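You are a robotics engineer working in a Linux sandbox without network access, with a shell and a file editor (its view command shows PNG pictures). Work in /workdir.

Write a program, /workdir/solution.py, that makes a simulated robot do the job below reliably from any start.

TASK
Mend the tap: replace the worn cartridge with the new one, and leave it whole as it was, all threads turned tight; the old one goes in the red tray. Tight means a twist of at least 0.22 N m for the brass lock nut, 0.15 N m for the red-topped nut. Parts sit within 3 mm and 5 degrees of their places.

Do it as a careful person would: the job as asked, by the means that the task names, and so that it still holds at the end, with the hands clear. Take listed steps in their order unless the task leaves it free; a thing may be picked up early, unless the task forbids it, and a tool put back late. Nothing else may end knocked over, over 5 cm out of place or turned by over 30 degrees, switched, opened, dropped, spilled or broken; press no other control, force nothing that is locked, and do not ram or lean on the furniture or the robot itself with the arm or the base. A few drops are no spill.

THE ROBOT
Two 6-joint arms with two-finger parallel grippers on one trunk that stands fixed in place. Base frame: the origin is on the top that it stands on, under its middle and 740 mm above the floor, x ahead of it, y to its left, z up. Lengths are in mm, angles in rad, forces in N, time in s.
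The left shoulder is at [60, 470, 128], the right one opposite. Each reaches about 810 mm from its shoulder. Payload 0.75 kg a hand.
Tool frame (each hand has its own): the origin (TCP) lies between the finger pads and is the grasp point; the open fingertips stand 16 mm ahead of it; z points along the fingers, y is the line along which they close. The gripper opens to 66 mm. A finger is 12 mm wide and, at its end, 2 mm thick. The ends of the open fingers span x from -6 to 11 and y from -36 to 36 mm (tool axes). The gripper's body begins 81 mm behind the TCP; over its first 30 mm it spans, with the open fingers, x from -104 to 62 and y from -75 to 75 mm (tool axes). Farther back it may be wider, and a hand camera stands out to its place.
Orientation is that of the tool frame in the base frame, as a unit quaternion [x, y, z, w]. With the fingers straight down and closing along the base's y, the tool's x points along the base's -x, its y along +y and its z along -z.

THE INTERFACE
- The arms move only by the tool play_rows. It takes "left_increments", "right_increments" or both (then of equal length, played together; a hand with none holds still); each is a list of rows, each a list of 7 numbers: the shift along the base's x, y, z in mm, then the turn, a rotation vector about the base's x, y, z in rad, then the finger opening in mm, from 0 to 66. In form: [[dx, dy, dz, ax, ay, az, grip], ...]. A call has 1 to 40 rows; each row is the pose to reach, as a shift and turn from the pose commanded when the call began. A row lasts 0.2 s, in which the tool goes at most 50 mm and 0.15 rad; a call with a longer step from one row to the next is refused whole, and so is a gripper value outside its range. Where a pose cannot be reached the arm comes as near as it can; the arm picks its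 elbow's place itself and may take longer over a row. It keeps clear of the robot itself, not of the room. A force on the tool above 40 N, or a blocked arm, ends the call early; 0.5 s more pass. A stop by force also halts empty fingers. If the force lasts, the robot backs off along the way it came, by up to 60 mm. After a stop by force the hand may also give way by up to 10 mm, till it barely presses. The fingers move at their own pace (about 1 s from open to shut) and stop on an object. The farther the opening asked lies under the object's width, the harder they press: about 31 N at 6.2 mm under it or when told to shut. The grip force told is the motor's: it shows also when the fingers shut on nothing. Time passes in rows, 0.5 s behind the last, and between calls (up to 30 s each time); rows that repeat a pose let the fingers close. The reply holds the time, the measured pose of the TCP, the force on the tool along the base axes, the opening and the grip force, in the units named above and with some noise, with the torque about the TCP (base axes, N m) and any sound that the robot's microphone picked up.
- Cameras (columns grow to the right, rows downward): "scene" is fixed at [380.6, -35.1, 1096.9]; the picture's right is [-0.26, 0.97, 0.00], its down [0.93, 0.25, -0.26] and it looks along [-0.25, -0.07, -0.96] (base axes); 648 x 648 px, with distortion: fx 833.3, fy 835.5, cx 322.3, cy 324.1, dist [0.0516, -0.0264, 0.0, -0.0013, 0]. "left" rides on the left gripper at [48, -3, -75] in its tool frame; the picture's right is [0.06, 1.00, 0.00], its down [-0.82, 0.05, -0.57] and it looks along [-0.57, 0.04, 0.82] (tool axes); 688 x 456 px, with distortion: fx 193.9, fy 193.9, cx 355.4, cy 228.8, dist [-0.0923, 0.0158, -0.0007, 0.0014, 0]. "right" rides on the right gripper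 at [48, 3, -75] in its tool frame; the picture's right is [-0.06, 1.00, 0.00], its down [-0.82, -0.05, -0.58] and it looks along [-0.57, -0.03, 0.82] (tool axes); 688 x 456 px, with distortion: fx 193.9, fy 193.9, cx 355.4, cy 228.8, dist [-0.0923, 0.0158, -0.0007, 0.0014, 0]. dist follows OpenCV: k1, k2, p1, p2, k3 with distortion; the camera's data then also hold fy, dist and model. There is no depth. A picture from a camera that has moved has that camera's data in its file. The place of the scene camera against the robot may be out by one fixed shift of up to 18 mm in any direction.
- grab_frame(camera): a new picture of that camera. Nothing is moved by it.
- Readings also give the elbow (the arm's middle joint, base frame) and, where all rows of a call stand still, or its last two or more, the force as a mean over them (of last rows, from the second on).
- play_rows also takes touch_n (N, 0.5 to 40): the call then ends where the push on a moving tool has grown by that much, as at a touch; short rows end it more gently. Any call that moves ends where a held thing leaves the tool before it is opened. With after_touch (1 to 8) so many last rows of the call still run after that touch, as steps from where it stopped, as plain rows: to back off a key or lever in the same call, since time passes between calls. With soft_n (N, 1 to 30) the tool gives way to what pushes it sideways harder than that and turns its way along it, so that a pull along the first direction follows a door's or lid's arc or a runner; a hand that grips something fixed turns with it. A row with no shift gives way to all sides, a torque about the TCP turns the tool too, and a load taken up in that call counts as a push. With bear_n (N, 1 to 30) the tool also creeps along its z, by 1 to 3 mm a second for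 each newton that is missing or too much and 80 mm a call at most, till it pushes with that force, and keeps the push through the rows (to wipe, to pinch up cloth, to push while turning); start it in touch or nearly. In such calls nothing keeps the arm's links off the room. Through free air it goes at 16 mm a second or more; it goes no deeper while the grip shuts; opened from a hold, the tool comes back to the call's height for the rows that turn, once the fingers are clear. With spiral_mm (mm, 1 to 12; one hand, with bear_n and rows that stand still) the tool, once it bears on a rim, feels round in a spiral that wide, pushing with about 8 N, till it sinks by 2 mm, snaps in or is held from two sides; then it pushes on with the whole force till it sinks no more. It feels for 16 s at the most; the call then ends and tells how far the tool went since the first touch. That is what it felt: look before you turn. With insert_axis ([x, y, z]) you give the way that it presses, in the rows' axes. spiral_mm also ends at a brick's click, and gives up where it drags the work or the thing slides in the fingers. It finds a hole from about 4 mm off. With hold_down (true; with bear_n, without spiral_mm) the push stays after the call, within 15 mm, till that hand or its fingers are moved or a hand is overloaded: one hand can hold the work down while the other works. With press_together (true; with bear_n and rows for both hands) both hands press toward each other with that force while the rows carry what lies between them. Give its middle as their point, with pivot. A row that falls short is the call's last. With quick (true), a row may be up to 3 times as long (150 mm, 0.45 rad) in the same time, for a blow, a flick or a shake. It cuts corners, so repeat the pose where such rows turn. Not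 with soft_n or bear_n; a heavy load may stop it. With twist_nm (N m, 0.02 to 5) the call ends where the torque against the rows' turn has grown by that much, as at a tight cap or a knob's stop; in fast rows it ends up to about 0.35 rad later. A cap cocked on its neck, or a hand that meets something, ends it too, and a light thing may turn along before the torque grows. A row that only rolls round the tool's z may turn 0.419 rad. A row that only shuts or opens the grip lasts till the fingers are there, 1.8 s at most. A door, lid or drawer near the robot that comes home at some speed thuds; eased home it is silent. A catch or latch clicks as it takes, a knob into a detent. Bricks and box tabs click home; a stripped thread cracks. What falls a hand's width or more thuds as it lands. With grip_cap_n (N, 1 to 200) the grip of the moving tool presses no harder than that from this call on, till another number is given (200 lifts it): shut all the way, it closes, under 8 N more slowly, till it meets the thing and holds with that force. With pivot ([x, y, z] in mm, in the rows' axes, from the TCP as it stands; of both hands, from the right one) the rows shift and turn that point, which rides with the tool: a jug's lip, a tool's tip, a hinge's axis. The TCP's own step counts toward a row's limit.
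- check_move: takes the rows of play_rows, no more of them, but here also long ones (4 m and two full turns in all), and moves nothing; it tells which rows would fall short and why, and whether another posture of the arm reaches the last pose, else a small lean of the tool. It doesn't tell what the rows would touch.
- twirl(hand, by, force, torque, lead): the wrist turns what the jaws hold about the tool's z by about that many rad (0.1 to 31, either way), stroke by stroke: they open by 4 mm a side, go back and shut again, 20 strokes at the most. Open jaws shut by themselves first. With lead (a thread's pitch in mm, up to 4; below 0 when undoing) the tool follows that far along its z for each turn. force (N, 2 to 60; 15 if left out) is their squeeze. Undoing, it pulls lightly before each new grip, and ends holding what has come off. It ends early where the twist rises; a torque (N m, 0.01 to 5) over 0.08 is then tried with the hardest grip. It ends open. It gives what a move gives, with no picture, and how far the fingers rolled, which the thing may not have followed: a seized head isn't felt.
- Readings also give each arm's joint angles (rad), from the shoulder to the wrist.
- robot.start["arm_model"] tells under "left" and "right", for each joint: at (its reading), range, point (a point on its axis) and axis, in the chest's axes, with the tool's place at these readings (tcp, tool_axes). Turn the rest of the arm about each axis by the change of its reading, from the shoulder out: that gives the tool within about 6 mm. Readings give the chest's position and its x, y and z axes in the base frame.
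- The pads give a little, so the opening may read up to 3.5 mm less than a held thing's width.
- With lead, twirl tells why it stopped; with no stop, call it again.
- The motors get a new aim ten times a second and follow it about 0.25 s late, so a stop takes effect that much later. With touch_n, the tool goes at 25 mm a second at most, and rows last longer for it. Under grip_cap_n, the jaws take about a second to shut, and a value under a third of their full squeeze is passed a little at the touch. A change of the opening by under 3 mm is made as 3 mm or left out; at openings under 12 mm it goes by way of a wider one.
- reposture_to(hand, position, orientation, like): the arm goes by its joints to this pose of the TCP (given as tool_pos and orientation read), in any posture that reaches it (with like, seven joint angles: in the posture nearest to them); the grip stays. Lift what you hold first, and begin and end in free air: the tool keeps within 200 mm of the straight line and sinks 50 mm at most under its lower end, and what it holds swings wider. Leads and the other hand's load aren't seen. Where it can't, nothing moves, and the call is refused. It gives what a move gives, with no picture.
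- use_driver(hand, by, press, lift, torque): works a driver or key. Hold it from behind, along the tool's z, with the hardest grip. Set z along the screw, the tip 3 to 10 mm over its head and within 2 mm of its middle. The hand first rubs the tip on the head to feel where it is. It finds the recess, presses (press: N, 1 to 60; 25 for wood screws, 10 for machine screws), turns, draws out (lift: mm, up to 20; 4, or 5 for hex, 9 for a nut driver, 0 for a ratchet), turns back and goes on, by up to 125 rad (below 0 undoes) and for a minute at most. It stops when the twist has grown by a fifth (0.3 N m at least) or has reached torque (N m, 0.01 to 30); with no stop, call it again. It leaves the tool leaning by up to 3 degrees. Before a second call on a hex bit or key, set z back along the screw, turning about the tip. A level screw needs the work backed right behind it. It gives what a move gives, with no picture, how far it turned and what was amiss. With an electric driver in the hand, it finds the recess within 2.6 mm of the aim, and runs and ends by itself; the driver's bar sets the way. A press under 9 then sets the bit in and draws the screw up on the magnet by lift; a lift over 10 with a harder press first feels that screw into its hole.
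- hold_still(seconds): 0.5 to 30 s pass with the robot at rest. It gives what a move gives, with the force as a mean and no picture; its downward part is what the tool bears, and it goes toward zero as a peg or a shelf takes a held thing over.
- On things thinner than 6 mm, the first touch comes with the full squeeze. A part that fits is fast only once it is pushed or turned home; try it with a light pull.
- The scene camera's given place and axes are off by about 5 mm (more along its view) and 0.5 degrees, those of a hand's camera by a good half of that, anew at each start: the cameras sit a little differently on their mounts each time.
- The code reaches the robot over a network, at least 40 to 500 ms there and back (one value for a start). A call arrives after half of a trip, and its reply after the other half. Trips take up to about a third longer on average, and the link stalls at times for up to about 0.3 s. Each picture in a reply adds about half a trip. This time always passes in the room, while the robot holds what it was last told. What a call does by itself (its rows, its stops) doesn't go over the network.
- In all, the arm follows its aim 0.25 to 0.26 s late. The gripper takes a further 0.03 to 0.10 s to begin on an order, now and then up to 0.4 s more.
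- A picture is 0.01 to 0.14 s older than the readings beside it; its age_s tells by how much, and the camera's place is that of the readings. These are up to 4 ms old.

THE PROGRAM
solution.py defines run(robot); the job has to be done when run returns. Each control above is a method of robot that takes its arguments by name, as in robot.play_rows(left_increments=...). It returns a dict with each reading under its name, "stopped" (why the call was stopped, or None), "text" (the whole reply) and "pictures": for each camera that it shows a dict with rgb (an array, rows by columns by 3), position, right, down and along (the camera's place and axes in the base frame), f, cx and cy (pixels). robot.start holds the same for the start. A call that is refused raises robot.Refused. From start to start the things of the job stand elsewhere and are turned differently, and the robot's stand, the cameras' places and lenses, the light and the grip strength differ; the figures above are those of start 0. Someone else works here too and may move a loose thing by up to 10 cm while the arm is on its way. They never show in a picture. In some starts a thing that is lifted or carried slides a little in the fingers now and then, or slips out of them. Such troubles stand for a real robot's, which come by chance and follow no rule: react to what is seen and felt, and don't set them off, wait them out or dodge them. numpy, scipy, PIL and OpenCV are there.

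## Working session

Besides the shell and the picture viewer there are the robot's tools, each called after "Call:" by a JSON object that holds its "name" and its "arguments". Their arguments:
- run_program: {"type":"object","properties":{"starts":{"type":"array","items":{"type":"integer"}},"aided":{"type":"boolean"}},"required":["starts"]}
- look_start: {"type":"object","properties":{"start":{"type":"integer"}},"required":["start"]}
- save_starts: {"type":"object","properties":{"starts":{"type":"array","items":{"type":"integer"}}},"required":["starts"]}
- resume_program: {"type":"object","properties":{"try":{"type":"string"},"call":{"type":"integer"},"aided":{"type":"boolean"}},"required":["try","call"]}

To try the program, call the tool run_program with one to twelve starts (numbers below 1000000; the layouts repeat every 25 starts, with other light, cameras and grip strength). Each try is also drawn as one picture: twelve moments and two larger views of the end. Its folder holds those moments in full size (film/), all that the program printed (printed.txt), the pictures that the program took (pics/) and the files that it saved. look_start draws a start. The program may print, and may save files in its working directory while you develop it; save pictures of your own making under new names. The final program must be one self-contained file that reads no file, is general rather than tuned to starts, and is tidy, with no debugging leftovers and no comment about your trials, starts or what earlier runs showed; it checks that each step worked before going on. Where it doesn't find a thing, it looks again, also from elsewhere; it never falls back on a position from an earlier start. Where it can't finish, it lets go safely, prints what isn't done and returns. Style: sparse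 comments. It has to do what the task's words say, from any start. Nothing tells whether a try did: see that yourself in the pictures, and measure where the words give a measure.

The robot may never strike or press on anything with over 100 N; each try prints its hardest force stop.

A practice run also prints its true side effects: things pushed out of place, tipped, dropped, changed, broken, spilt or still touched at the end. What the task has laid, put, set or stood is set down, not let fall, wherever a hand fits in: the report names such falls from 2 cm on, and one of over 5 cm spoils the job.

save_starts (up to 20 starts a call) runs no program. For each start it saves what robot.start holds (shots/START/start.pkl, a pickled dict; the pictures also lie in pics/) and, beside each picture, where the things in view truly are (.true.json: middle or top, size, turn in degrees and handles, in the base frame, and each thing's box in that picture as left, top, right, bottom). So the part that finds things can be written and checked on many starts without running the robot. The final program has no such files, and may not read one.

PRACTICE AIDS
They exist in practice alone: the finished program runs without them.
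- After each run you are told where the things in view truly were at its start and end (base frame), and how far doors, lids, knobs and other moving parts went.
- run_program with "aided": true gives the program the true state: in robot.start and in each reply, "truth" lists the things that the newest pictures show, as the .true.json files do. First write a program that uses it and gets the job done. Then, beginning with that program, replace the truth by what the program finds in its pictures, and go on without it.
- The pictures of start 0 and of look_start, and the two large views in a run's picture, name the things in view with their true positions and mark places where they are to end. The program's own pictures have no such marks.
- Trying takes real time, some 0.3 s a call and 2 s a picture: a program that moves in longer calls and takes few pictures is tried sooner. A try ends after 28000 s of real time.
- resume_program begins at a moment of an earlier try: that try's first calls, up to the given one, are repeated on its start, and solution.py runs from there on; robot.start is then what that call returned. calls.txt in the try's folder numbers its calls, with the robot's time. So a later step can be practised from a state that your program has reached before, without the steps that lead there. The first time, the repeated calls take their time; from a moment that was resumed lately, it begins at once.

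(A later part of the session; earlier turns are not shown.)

```bash
cd /workdir && mkdir -p tmp && cat > tmp/mont.py <<'E'
import pickle, json, numpy as np
from PIL import Image, ImageDraw
for b in range(0,20,6):
    M=Image.new('RGB',(648*3,648*2))
    for i,s in enumerate(range(b,min(b+6,20))):
        d=pickle.load(open(f'shots/{s}/start.pkl','rb'))
        im=Image.fromarray(d['pictures']['scene']['rgb'])
        ImageDraw.Draw(im).text((5,5),str(s),fill=(255,0,0),font_size=30)
        M.paste(im,((i%3)*648,(i//3)*648))
    M.save(f'tmp/m{b}.png')
for s in range(20):
    d=pickle.load(open(f'shots/{s}/start.pkl','rb'))
    p=d['pictures']['scene']
    t=json.load(open(f'shots/{s}/pics/000_scene.true.json'))
    print(s,p['position'],p['along'],p['f'],p['rgb'].shape,d['pictures']['left']['f'],d['pictures']['left']['rgb'].shape,d['left_tool_pos'],d['right_tool_pos'],d['chest position'])
    for th in t['things']: print('    ',th)
E
python3 tmp/mont.py
```

```text
0 [ 380.6  -35.1 1096.9] [-0.2539 -0.0673 -0.9649] 833.3 (648, 648, 3) 193.9 (456, 688, 3) [396.4, 469.6, 287.0] [329.6, -335.5, 293.9] [0.1, -0.1, 128.1]
     {'name': 'new cartridge', 'centre': [116.0, -299.0, 44.0], 'size': [32.0, 32.0, 88.0], 'yaw': 72.0, 'tilt': 0, 'foot_top_z': [0.0, 88.0], 'box': [164, 289, 191, 322]}
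     {'name': 'cross handle', 'centre': [115.0, -50.0, 138.0], 'size': [59.0, 59.0, 28.0], 'yaw': 90.0, 'tilt': 0, 'foot_top_z': [124.0, 152.0], 'box': [338, 306, 387, 355]}
     {'name': 'gold dome cover', 'centre': [115.0, -50.0, 99.0], 'size': [57.0, 57.0, 40.0], 'yaw': 90.0, 'tilt': 0, 'foot_top_z': [79.0, 119.0], 'box': [337, 314, 384, 365]}
     {'name': 'red-topped nut', 'top': [-135.0, -50.0, 0.0], 'size': [1280.0, 880.0], 'yaw': 90.0, 'box': [353, 314, 375, 338]}
     {'name': 'scrap tray', 'top': [112.0, 124.0, 4.0], 'size': [134.0, 134.0], 'yaw': 96.0}
1 [592.8 646.  394.8] [-0.5313 -0.7965 -0.2886] 630.3 (648, 648, 3) 193.9 (456, 688, 3) [271.5, 101.4, 317.3] [261.8, -121.4, 293.0] [-0.0, 0.0, 127.9]
     {'name': 'new cartridge', 'centre': [146.0, -302.0, 44.0], 'size': [32.0, 32.0, 88.0], 'yaw': -72.0, 'tilt': 0, 'foot_top_z': [0.0, 88.0], 'box': [214, 315, 234, 368]}
     {'name': 'cross handle', 'centre': [115.0, 0.0, 138.0], 'size': [59.0, 59.0, 28.0], 'yaw': 90.0, 'tilt': 0, 'foot_top_z': [124.0, 152.0], 'box': [322, 317, 362, 342]}
     {'name': 'gold dome cover', 'centre': [115.0, 0.0, 99.0], 'size': [57.0, 57.0, 40.0], 'yaw': 90.0, 'tilt': 0, 'foot_top_z': [79.0, 119.0], 'box': [321, 338, 363, 378]}
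     {'name': 'red-topped nut', 'top': [-135.0, 0.0, 0.0], 'size': [1280.0, 880.0], 'yaw': 90.0, 'box': [334, 305, 352, 321]}
     {'name': 'worn cartridge', 'centre': [115.0, 0.0, 120.0], 'size': [32.0, 32.0, 88.0], 'yaw': 90.0, 'tilt': 0, 'foot_top_z': [76.0, 164.0], 'box': [337, 341, 347, 344]}
     {'name': 'scrap tray', 'top': [173.0, 219.0, 4.0], 'size': [134.0, 134.0], 'yaw': 87.0}
     {'name': 'red tray', 'centre': [173.0, 219.0, 15.0], 'size': [140.0, 140.0, 30.0], 'yaw': 87.0, 'tilt': 0, 'foot_top_z': [0.0, 30.0], 'box': [330, 447, 513, 568]}
2 [225.6 354.5 947.5] [-0.1043 -0.3368 -0.9358] 640.5 (648, 648, 3) 193.9 (456, 688, 3) [297.5, 191.5, 293.6] [278.1, -75.8, 292.2] [-0.1, -0.1, 128.0]
     {'name': 'new cartridge', 'centre': [174.0, -120.0, 44.0], 'size': [32.0, 32.0, 88.0], 'yaw': -117.0, 'tilt': 0, 'foot_top_z': [0.0, 88.0], 'box': [253, 226, 274, 262]}
     {'name': 'cross handle', 'centre': [115.0, 0.0, 138.0], 'size': [59.0, 59.0, 28.0], 'yaw': 90.0, 'tilt': 0, 'foot_top_z': [124.0, 152.0], 'box': [300, 251, 342, 290]}
     {'name': 'gold dome cover', 'centre': [115.0, 0.0, 99.0], 'size': [57.0, 57.0, 40.0], 'yaw': 90.0, 'tilt': 0, 'foot_top_z': [79.0, 119.0], 'box': [301, 266, 341, 306]}
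     {'name': 'red-topped nut', 'top': [-135.0, 0.0, 0.0], 'size': [1280.0, 880.0], 'yaw': 90.0, 'box': [311, 255, 330, 275]}
     {'name': 'scrap tray', 'top': [123.0, 220.0, 4.0], 'size': [134.0, 134.0], 'yaw': 74.0}
     {'name': 'red tray', 'centre': [123.0, 220.0, 15.0], 'size': [140.0, 140.0, 30.0], 'yaw': 74.0, 'tilt': 0, 'foot_top_z': [0.0, 30.0], 'box': [312, 391, 413, 487]}
3 [265.8 188.6 978.5] [-0.2329 -0.2062 -0.9504] 715.5 (648, 648, 3) 193.9 (456, 688, 3) [312.0, 168.0, 293.0] [272.8, -92.5, 292.7] [0.2, -0.0, 128.0]
     {'name': 'new cartridge', 'centre': [140.0, -160.0, 44.0], 'size': [32.0, 32.0, 88.0], 'yaw': 46.0, 'tilt': 0, 'foot_top_z': [0.0, 88.0], 'box': [184, 301, 210, 335]}
     {'name': 'cross handle', 'centre': [115.0, 0.0, 138.0], 'size': [59.0, 59.0, 28.0], 'yaw': 90.0, 'tilt': 0, 'foot_top_z': [124.0, 152.0], 'box': [268, 337, 309, 377]}
     {'name': 'gold dome cover', 'centre': [115.0, 0.0, 99.0], 'size': [57.0, 57.0, 40.0], 'yaw': 90.0, 'tilt': 0, 'foot_top_z': [79.0, 119.0], 'box': [267, 343, 313, 391]}
     {'name': 'red-topped nut', 'top': [-135.0, 0.0, 0.0], 'size': [1280.0, 880.0], 'yaw': 90.0, 'box': [277, 341, 298, 364]}
     {'name': 'scrap tray', 'top': [28.0, 193.0, 4.0], 'size': [134.0, 134.0], 'yaw': 109.0}
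     {'name': 'red tray', 'centre': [28.0, 193.0, 15.0], 'size': [140.0, 140.0, 30.0], 'yaw': 109.0, 'tilt': 0, 'foot_top_z': [0.0, 30.0], 'box': [377, 361, 508, 494]}
4 [225.6 -92.4 984. ] [-0.1282  0.1326 -0.9828] 672.8 (648, 648, 3) 193.9 (456, 688, 3) [313.9, 162.6, 293.4] [271.2, -98.4, 292.7] [-0.1, 0.2, 128.1]
     {'name': 'new cartridge', 'centre': [49.0, -169.0, 44.0], 'size': [32.0, 32.0, 88.0], 'yaw': 154.0, 'tilt': 0, 'foot_top_z': [0.0, 88.0], 'box': [179, 389, 206, 414]}
     {'name': 'cross handle', 'centre': [115.0, 0.0, 138.0], 'size': [59.0, 59.0, 28.0], 'yaw': 90.0, 'tilt': 0, 'foot_top_z': [124.0, 152.0], 'box': [288, 314, 327, 352]}
     {'name': 'gold dome cover', 'centre': [115.0, 0.0, 99.0], 'size': [57.0, 57.0, 40.0], 'yaw': 90.0, 'tilt': 0, 'foot_top_z': [79.0, 119.0], 'box': [286, 316, 330, 362]}
     {'name': 'red-topped nut', 'top': [-135.0, 0.0, 0.0], 'size': [1280.0, 880.0], 'yaw': 90.0, 'box': [297, 319, 317, 341]}
     {'name': 'scrap tray', 'top': [129.0, 179.0, 4.0], 'size': [134.0, 134.0], 'yaw': 72.0}
     {'name': 'red tray', 'centre': [129.0, 179.0, 15.0], 'size': [140.0, 140.0, 30.0], 'yaw': 72.0, 'tilt': 0, 'foot_top_z': [0.0, 30.0], 'box': [338, 205, 465, 330]}
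5 [ 304.1  324.4 1067.5] [-0.1476 -0.397  -0.9059] 768.4 (648, 648, 3) 193.9 (456, 688, 3) [300.3, 471.4, 324.1] [257.0, -393.3, 364.8] [0.1, -0.1, 127.9]
     {'name': 'new cartridge', 'centre': [188.0, -200.0, 44.0], 'size': [32.0, 32.0, 88.0], 'yaw': 58.0, 'tilt': 0, 'foot_top_z': [0.0, 88.0], 'box': [262, 279, 285, 318]}
     {'name': 'cross handle', 'centre': [115.0, -100.0, 138.0], 'size': [59.0, 59.0, 28.0], 'yaw': 90.0, 'tilt': 0, 'foot_top_z': [124.0, 152.0], 'box': [322, 288, 365, 327]}
     {'name': 'gold dome cover', 'centre': [115.0, -100.0, 99.0], 'size': [57.0, 57.0, 40.0], 'yaw': 90.0, 'tilt': 0, 'foot_top_z': [79.0, 119.0], 'box': [322, 302, 364, 346]}
     {'name': 'scrap tray', 'top': [175.0, 149.0, 4.0], 'size': [134.0, 134.0], 'yaw': 55.0}
6 [ 367.8 -207.3 1070.1] [-0.1668  0.181  -0.9692] 633.4 (648, 648, 3) 193.9 (456, 688, 3) [307.7, 387.2, 294.6] [300.5, -469.5, 324.4] [0.0, -0.0, 128.1]
     {'name': 'new cartridge', 'centre': [247.0, -120.0, 44.0], 'size': [32.0, 32.0, 88.0], 'yaw': -100.0, 'tilt': 0, 'foot_top_z': [0.0, 88.0], 'box': [295, 387, 314, 408]}
     {'name': 'cross handle', 'centre': [115.0, 50.0, 138.0], 'size': [59.0, 59.0, 28.0], 'yaw': 90.0, 'tilt': 0, 'foot_top_z': [124.0, 152.0], 'box': [301, 234, 332, 264]}
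     {'name': 'gold dome cover', 'centre': [115.0, 50.0, 99.0], 'size': [57.0, 57.0, 40.0], 'yaw': 90.0, 'tilt': 0, 'foot_top_z': [79.0, 119.0], 'box': [298, 243, 334, 279]}
     {'name': 'scrap tray', 'top': [154.0, 295.0, 4.0], 'size': [134.0, 134.0], 'yaw': 98.0}
     {'name': 'red tray', 'centre': [154.0, 295.0, 15.0], 'size': [140.0, 140.0, 30.0], 'yaw': 98.0, 'tilt': 0, 'foot_top_z': [0.0, 30.0], 'box': [374, 143, 478, 244]}
7 [ 460.9  244.9 1091.2] [-0.2935 -0.2426 -0.9247] 857.3 (648, 648, 3) 193.9 (456, 688, 3) [396.3, 469.0, 287.4] [361.3, -474.7, 294.4] [-0.1, 0.0, 128.1]
     {'name': 'new cartridge', 'centre': [19.0, -153.0, 44.0], 'size': [32.0, 32.0, 88.0], 'yaw': -122.0, 'tilt': 0, 'foot_top_z': [0.0, 88.0], 'box': [291, 183, 313, 227]}
     {'name': 'cross handle', 'centre': [115.0, -100.0, 138.0], 'size': [59.0, 59.0, 28.0], 'yaw': 90.0, 'tilt': 0, 'foot_top_z': [124.0, 152.0], 'box': [263, 220, 304, 259]}
     {'name': 'gold dome cover', 'centre': [115.0, -100.0, 99.0], 'size': [57.0, 57.0, 40.0], 'yaw': 90.0, 'tilt': 0, 'foot_top_z': [79.0, 119.0], 'box': [262, 234, 307, 281]}
     {'name': 'red-topped nut', 'top': [-135.0, -100.0, 0.0], 'size': [1280.0, 880.0], 'yaw': 90.0, 'box': [272, 221, 293, 244]}
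     {'name': 'scrap tray', 'top': [183.0, 135.0, 4.0], 'size': [134.0, 134.0], 'yaw': 122.0}
8 [ 548.6   82.6 1464. ] [-0.3321 -0.1103 -0.9368] 857.3 (648, 648, 3) 193.9 (456, 688, 3) [396.3, 470.2, 288.5] [266.6, -361.3, 295.4] [-0.0, -0.1, 128.1]
     {'name': 'new cartridge', 'centre': [189.0, -209.0, 44.0], 'size': [32.0, 32.0, 88.0], 'yaw': -102.0, 'tilt': 0, 'foot_top_z': [0.0, 88.0], 'box': [222, 359, 242, 385]}
     {'name': 'cross handle', 'centre': [115.0, -100.0, 138.0], 'size': [59.0, 59.0, 28.0], 'yaw': 90.0, 'tilt': 0, 'foot_top_z': [124.0, 152.0], 'box': [285, 314, 321, 348]}
     {'name': 'gold dome cover', 'centre': [115.0, -100.0, 99.0], 'size': [57.0, 57.0, 40.0], 'yaw': 90.0, 'tilt': 0, 'foot_top_z': [79.0, 119.0], 'box': [286, 323, 321, 359]}
     {'name': 'red-topped nut', 'top': [-135.0, -100.0, 0.0], 'size': [1280.0, 880.0], 'yaw': 90.0, 'box': [295, 318, 310, 335]}
     {'name': 'worn cartridge', 'centre': [115.0, -100.0, 120.0], 'size': [32.0, 32.0, 88.0], 'yaw': 90.0, 'tilt': 0, 'foot_top_z': [76.0, 164.0]}
     {'name': 'scrap tray', 'top': [119.0, 135.0, 4.0], 'size': [134.0, 134.0], 'yaw': 75.0}
9 [ 364.7 -151.4  992.5] [-0.2042  0.2552 -0.9451] 665.9 (648, 648, 3) 193.9 (456, 688, 3) [260.9, 125.6, 293.3] [263.2, -118.3, 292.9] [0.0, -0.0, 127.9]
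     {'name': 'new cartridge', 'centre': [175.0, -191.0, 44.0], 'size': [32.0, 32.0, 88.0], 'yaw': 30.0, 'tilt': 0, 'foot_top_z': [0.0, 88.0], 'box': [183, 477, 208, 497]}
     {'name': 'cross handle', 'centre': [115.0, 0.0, 138.0], 'size': [59.0, 59.0, 28.0], 'yaw': 90.0, 'tilt': 0, 'foot_top_z': [124.0, 152.0], 'box': [226, 317, 264, 355]}
     {'name': 'gold dome cover', 'centre': [115.0, 0.0, 99.0], 'size': [57.0, 57.0, 40.0], 'yaw': 90.0, 'tilt': 0, 'foot_top_z': [79.0, 119.0], 'box': [226, 326, 269, 368]}
     {'name': 'red-topped nut', 'top': [-135.0, 0.0, 0.0], 'size': [1280.0, 880.0], 'yaw': 90.0, 'box': [233, 321, 253, 342]}
     {'name': 'scrap tray', 'top': [145.0, 185.0, 4.0], 'size': [134.0, 134.0], 'yaw': 77.0}
     {'name': 'red tray', 'centre': [145.0, 185.0, 15.0], 'size': [140.0, 140.0, 30.0], 'yaw': 77.0, 'tilt': 0, 'foot_top_z': [0.0, 30.0], 'box': [285, 227, 393, 343]}
10 [ 248.2 -272.  1067.4] [-0.1198  0.1115 -0.9865] 571.3 (648, 648, 3) 193.9 (456, 688, 3) [285.0, 47.2, 294.9] [279.0, -217.5, 293.9] [-0.0, -0.0, 128.0]
     {'name': 'new cartridge', 'centre': [149.0, -196.0, 44.0], 'size': [32.0, 32.0, 88.0], 'yaw': 1.0, 'tilt': 0, 'foot_top_z': [0.0, 88.0], 'box': [310, 339, 328, 359]}
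     {'name': 'cross handle', 'centre': [115.0, -50.0, 138.0], 'size': [59.0, 59.0, 28.0], 'yaw': 90.0, 'tilt': 0, 'foot_top_z': [124.0, 152.0], 'box': [354, 252, 383, 281]}
     {'name': 'gold dome cover', 'centre': [115.0, -50.0, 99.0], 'size': [57.0, 57.0, 40.0], 'yaw': 90.0, 'tilt': 0, 'foot_top_z': [79.0, 119.0], 'box': [350, 255, 383, 290]}
     {'name': 'red-topped nut', 'top': [-135.0, -50.0, 0.0], 'size': [1280.0, 880.0], 'yaw': 90.0, 'box': [362, 254, 377, 271]}
     {'name': 'scrap tray', 'top': [177.0, 144.0, 4.0], 'size': [134.0, 134.0], 'yaw': 106.0}
     {'name': 'red tray', 'centre': [177.0, 144.0, 15.0], 'size': [140.0, 140.0, 30.0], 'yaw': 106.0, 'tilt': 0, 'foot_top_z': [0.0, 30.0], 'box': [412, 189, 511, 285]}
11 [ 600.    82.5 1286.7] [-0.3714 -0.0847 -0.9246] 857.3 (648, 648, 3) 193.9 (456, 688, 3) [270.2, 103.6, 313.9] [267.4, -108.4, 313.7] [-0.1, 0.1, 128.0]
     {'name': 'new cartridge', 'centre': [99.0, -284.0, 44.0], 'size': [32.0, 32.0, 88.0], 'yaw': 157.0, 'tilt': 0, 'foot_top_z': [0.0, 88.0], 'box': [164, 272, 186, 306]}
     {'name': 'cross handle', 'centre': [115.0, 0.0, 138.0], 'size': [59.0, 59.0, 28.0], 'yaw': 90.0, 'tilt': 0, 'foot_top_z': [124.0, 152.0], 'box': [326, 289, 366, 327]}
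     {'name': 'gold dome cover', 'centre': [115.0, 0.0, 99.0], 'size': [57.0, 57.0, 40.0], 'yaw': 90.0, 'tilt': 0, 'foot_top_z': [79.0, 119.0], 'box': [326, 303, 365, 342]}
     {'name': 'worn cartridge', 'centre': [115.0, 0.0, 120.0], 'size': [32.0, 32.0, 88.0], 'yaw': 90.0, 'tilt': 0, 'foot_top_z': [76.0, 164.0]}
     {'name': 'scrap tray', 'top': [118.0, 247.0, 4.0], 'size': [134.0, 134.0], 'yaw': 93.0}
     {'name': 'red tray', 'centre': [118.0, 247.0, 15.0], 'size': [140.0, 140.0, 30.0], 'yaw': 93.0, 'tilt': 0, 'foot_top_z': [0.0, 30.0], 'box': [448, 332, 550, 426]}
12 [ 318.    -7.4 1076. ] [-0.1808  0.0771 -0.9805] 681.2 (648, 648, 3) 193.9 (456, 688, 3) [396.5, 468.4, 288.5] [318.4, -272.0, 294.5] [0.0, 0.1, 128.0]
     {'name': 'new cartridge', 'centre': [188.0, -115.0, 44.0], 'size': [32.0, 32.0, 88.0], 'yaw': 123.0, 'tilt': 0, 'foot_top_z': [0.0, 88.0], 'box': [207, 401, 231, 423]}
     {'name': 'cross handle', 'centre': [115.0, -50.0, 138.0], 'size': [59.0, 59.0, 28.0], 'yaw': 90.0, 'tilt': 0, 'foot_top_z': [124.0, 152.0], 'box': [210, 316, 252, 357]}
     {'name': 'gold dome cover', 'centre': [115.0, -50.0, 99.0], 'size': [57.0, 57.0, 40.0], 'yaw': 90.0, 'tilt': 0, 'foot_top_z': [79.0, 119.0], 'box': [214, 321, 256, 364]}
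     {'name': 'red-topped nut', 'top': [-135.0, -50.0, 0.0], 'size': [1280.0, 880.0], 'yaw': 90.0, 'box': [220, 324, 239, 344]}
     {'name': 'scrap tray', 'top': [91.0, 180.0, 4.0], 'size': [134.0, 134.0], 'yaw': 95.0}
13 [ 413.  -477.9 1362.3] [-0.1933  0.4201 -0.8866] 857.3 (648, 648, 3) 193.9 (456, 688, 3) [358.2, 372.3, 294.4] [300.2, -470.6, 324.1] [-0.2, 0.1, 127.9]
     {'name': 'new cartridge', 'centre': [211.0, 0.0, 44.0], 'size': [32.0, 32.0, 88.0], 'yaw': 96.0, 'tilt': 0, 'foot_top_z': [0.0, 88.0], 'box': [325, 398, 344, 430]}
     {'name': 'cross handle', 'centre': [115.0, 50.0, 138.0], 'size': [59.0, 59.0, 28.0], 'yaw': 90.0, 'tilt': 0, 'foot_top_z': [124.0, 152.0], 'box': [276, 321, 311, 354]}
     {'name': 'gold dome cover', 'centre': [115.0, 50.0, 99.0], 'size': [57.0, 57.0, 40.0], 'yaw': 90.0, 'tilt': 0, 'foot_top_z': [79.0, 119.0], 'box': [276, 333, 312, 370]}
     {'name': 'red-topped nut', 'top': [-135.0, 50.0, 0.0], 'size': [1280.0, 880.0], 'yaw': 90.0, 'box': [285, 323, 301, 341]}
     {'name': 'scrap tray', 'top': [198.0, 257.0, 4.0], 'size': [134.0, 134.0], 'yaw': 116.0}
     {'name': 'red tray', 'centre': [198.0, 257.0, 15.0], 'size': [140.0, 140.0, 30.0], 'yaw': 116.0, 'tilt': 0, 'foot_top_z': [0.0, 30.0], 'box': [346, 254, 430, 330]}
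14 [ 592.2  223.9 1288. ] [-0.3382 -0.1979 -0.92  ] 857.3 (648, 648, 3) 193.9 (456, 688, 3) [267.3, 111.7, 293.1] [273.3, -92.4, 292.8] [-0.0, -0.2, 128.0]
     {'name': 'new cartridge', 'centre': [234.0, -137.0, 44.0], 'size': [32.0, 32.0, 88.0], 'yaw': 72.0, 'tilt': 0, 'foot_top_z': [0.0, 88.0], 'box': [233, 335, 255, 368]}
     {'name': 'cross handle', 'centre': [115.0, 0.0, 138.0], 'size': [59.0, 59.0, 28.0], 'yaw': 90.0, 'tilt': 0, 'foot_top_z': [124.0, 152.0], 'box': [342, 285, 378, 321]}
     {'name': 'gold dome cover', 'centre': [115.0, 0.0, 99.0], 'size': [57.0, 57.0, 40.0], 'yaw': 90.0, 'tilt': 0, 'foot_top_z': [79.0, 119.0], 'box': [340, 300, 377, 337]}
     {'name': 'red-topped nut', 'top': [-135.0, 0.0, 0.0], 'size': [1280.0, 880.0], 'yaw': 90.0, 'box': [352, 289, 370, 307]}
     {'name': 'scrap tray', 'top': [167.0, 210.0, 4.0], 'size': [134.0, 134.0], 'yaw': 110.0}
     {'name': 'red tray', 'centre': [167.0, 210.0, 15.0], 'size': [140.0, 140.0, 30.0], 'yaw': 110.0, 'tilt': 0, 'foot_top_z': [0.0, 30.0], 'box': [408, 376, 512, 483]}
15 [ 244.8 -137.2 1017.3] [-0.11    0.1418 -0.9838] 570.3 (648, 648, 3) 193.9 (456, 688, 3) [276.1, 85.4, 292.2] [272.9, -92.8, 292.3] [0.2, -0.1, 128.2]
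     {'name': 'new cartridge', 'centre': [46.0, -225.0, 44.0], 'size': [32.0, 32.0, 88.0], 'yaw': 126.0, 'tilt': 0, 'foot_top_z': [0.0, 88.0], 'box': [184, 382, 208, 402]}
     {'name': 'cross handle', 'centre': [115.0, 0.0, 138.0], 'size': [59.0, 59.0, 28.0], 'yaw': 90.0, 'tilt': 0, 'foot_top_z': [124.0, 152.0], 'box': [291, 283, 325, 316]}
     {'name': 'gold dome cover', 'centre': [115.0, 0.0, 99.0], 'size': [57.0, 57.0, 40.0], 'yaw': 90.0, 'tilt': 0, 'foot_top_z': [79.0, 119.0], 'box': [290, 286, 326, 324]}
     {'name': 'red-topped nut', 'top': [-135.0, 0.0, 0.0], 'size': [1280.0, 880.0], 'yaw': 90.0, 'box': [299, 288, 316, 306]}
     {'name': 'scrap tray', 'top': [204.0, 223.0, 4.0], 'size': [134.0, 134.0], 'yaw': 80.0}
     {'name': 'red tray', 'centre': [204.0, 223.0, 15.0], 'size': [140.0, 140.0, 30.0], 'yaw': 80.0, 'tilt': 0, 'foot_top_z': [0.0, 30.0], 'box': [372, 195, 464, 301]}
16 [ 240.3   69.6 1063.9] [-0.1534 -0.0488 -0.987 ] 682.4 (648, 648, 3) 193.9 (456, 688, 3) [310.1, 171.6, 293.4] [277.0, -79.2, 292.3] [0.1, -0.2, 128.0]
     {'name': 'new cartridge', 'centre': [209.0, -81.0, 44.0], 'size': [32.0, 32.0, 88.0], 'yaw': 111.0, 'tilt': 0, 'foot_top_z': [0.0, 88.0], 'box': [228, 378, 252, 401]}
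     {'name': 'cross handle', 'centre': [115.0, 0.0, 138.0], 'size': [59.0, 59.0, 28.0], 'yaw': 90.0, 'tilt': 0, 'foot_top_z': [124.0, 152.0], 'box': [286, 313, 330, 356]}
     {'name': 'gold dome cover', 'centre': [115.0, 0.0, 99.0], 'size': [57.0, 57.0, 40.0], 'yaw': 90.0, 'tilt': 0, 'foot_top_z': [79.0, 119.0], 'box': [288, 318, 329, 360]}
     {'name': 'scrap tray', 'top': [111.0, 244.0, 4.0], 'size': [134.0, 134.0], 'yaw': 99.0}
     {'name': 'red tray', 'centre': [111.0, 244.0, 15.0], 'size': [140.0, 140.0, 30.0], 'yaw': 99.0, 'tilt': 0, 'foot_top_z': [0.0, 30.0], 'box': [414, 339, 519, 445]}
17 [ 217.3 -612.2  954.6] [-0.1513  0.6065 -0.7806] 587.6 (648, 648, 3) 193.9 (456, 688, 3) [299.9, 469.9, 323.9] [332.3, -400.6, 329.6] [0.0, -0.0, 128.1]
     {'name': 'new cartridge', 'centre': [213.0, -162.0, 44.0], 'size': [32.0, 32.0, 88.0], 'yaw': 76.0, 'tilt': 0, 'foot_top_z': [0.0, 88.0], 'box': [375, 443, 396, 477]}
     {'name': 'cross handle', 'centre': [115.0, -100.0, 138.0], 'size': [59.0, 59.0, 28.0], 'yaw': 90.0, 'tilt': 0, 'foot_top_z': [124.0, 152.0], 'box': [321, 366, 357, 398]}
     {'name': 'gold dome cover', 'centre': [115.0, -100.0, 99.0], 'size': [57.0, 57.0, 40.0], 'yaw': 90.0, 'tilt': 0, 'foot_top_z': [79.0, 119.0], 'box': [321, 382, 355, 417]}
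     {'name': 'red-topped nut', 'top': [-135.0, -100.0, 0.0], 'size': [1280.0, 880.0], 'yaw': 90.0, 'box': [331, 367, 346, 385]}
     {'name': 'scrap tray', 'top': [92.0, 149.0, 4.0], 'size': [134.0, 134.0], 'yaw': 78.0}
18 [ 321.8  -41.8 1116.9] [-0.2004  0.0943 -0.9752] 745.9 (648, 648, 3) 193.9 (456, 688, 3) [338.4, 415.1, 294.6] [300.0, -470.0, 324.0] [-0.0, 0.3, 127.9]
     {'name': 'new cartridge', 'centre': [142.0, 37.0, 44.0], 'size': [32.0, 32.0, 88.0], 'yaw': 137.0, 'tilt': 0, 'foot_top_z': [0.0, 88.0], 'box': [303, 351, 325, 376]}
     {'name': 'cross handle', 'centre': [15.0, 100.0, 138.0], 'size': [59.0, 59.0, 28.0], 'yaw': 90.0, 'tilt': 0, 'foot_top_z': [124.0, 152.0], 'box': [296, 225, 337, 264]}
     {'name': 'gold dome cover', 'centre': [15.0, 100.0, 99.0], 'size': [57.0, 57.0, 40.0], 'yaw': 90.0, 'tilt': 0, 'foot_top_z': [79.0, 119.0], 'box': [296, 235, 336, 277]}
     {'name': 'scrap tray', 'top': [112.0, 272.0, 4.0], 'size': [134.0, 134.0], 'yaw': 102.0}
     {'name': 'red tray', 'centre': [112.0, 272.0, 15.0], 'size': [140.0, 140.0, 30.0], 'yaw': 102.0, 'tilt': 0, 'foot_top_z': [0.0, 30.0], 'box': [383, 219, 508, 342]}
19 [341.5 652.2 853.6] [-0.2058 -0.6391 -0.7411] 712.0 (648, 648, 3) 193.9 (456, 688, 3) [363.3, 430.2, 294.2] [396.4, -471.7, 287.9] [0.1, 0.1, 128.2]
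     {'name': 'new cartridge', 'centre': [163.0, -29.0, 44.0], 'size': [32.0, 32.0, 88.0], 'yaw': -68.0, 'tilt': 0, 'foot_top_z': [0.0, 88.0], 'box': [289, 314, 310, 362]}
     {'name': 'cross handle', 'centre': [115.0, 100.0, 138.0], 'size': [59.0, 59.0, 28.0], 'yaw': 90.0, 'tilt': 0, 'foot_top_z': [124.0, 152.0], 'box': [338, 331, 383, 369]}
     {'name': 'gold dome cover', 'centre': [115.0, 100.0, 99.0], 'size': [57.0, 57.0, 40.0], 'yaw': 90.0, 'tilt': 0, 'foot_top_z': [79.0, 119.0], 'box': [338, 352, 382, 396]}
     {'name': 'red-topped nut', 'top': [-135.0, 100.0, 0.0], 'size': [1280.0, 880.0], 'yaw': 90.0, 'box': [351, 330, 371, 351]}
     {'name': 'worn cartridge', 'centre': [115.0, 100.0, 120.0], 'size': [32.0, 32.0, 88.0], 'yaw': 90.0, 'tilt': 0, 'foot_top_z': [76.0, 164.0], 'box': [352, 362, 363, 367]}
     {'name': 'scrap tray', 'top': [181.0, 299.0, 4.0], 'size': [134.0, 134.0], 'yaw': 62.0}
     {'name': 'red tray', 'centre': [181.0, 299.0, 15.0], 'size': [140.0, 140.0, 30.0], 'yaw': 62.0, 'tilt': 0, 'foot_top_z': [0.0, 30.0], 'box': [295, 508, 425, 618]}
```

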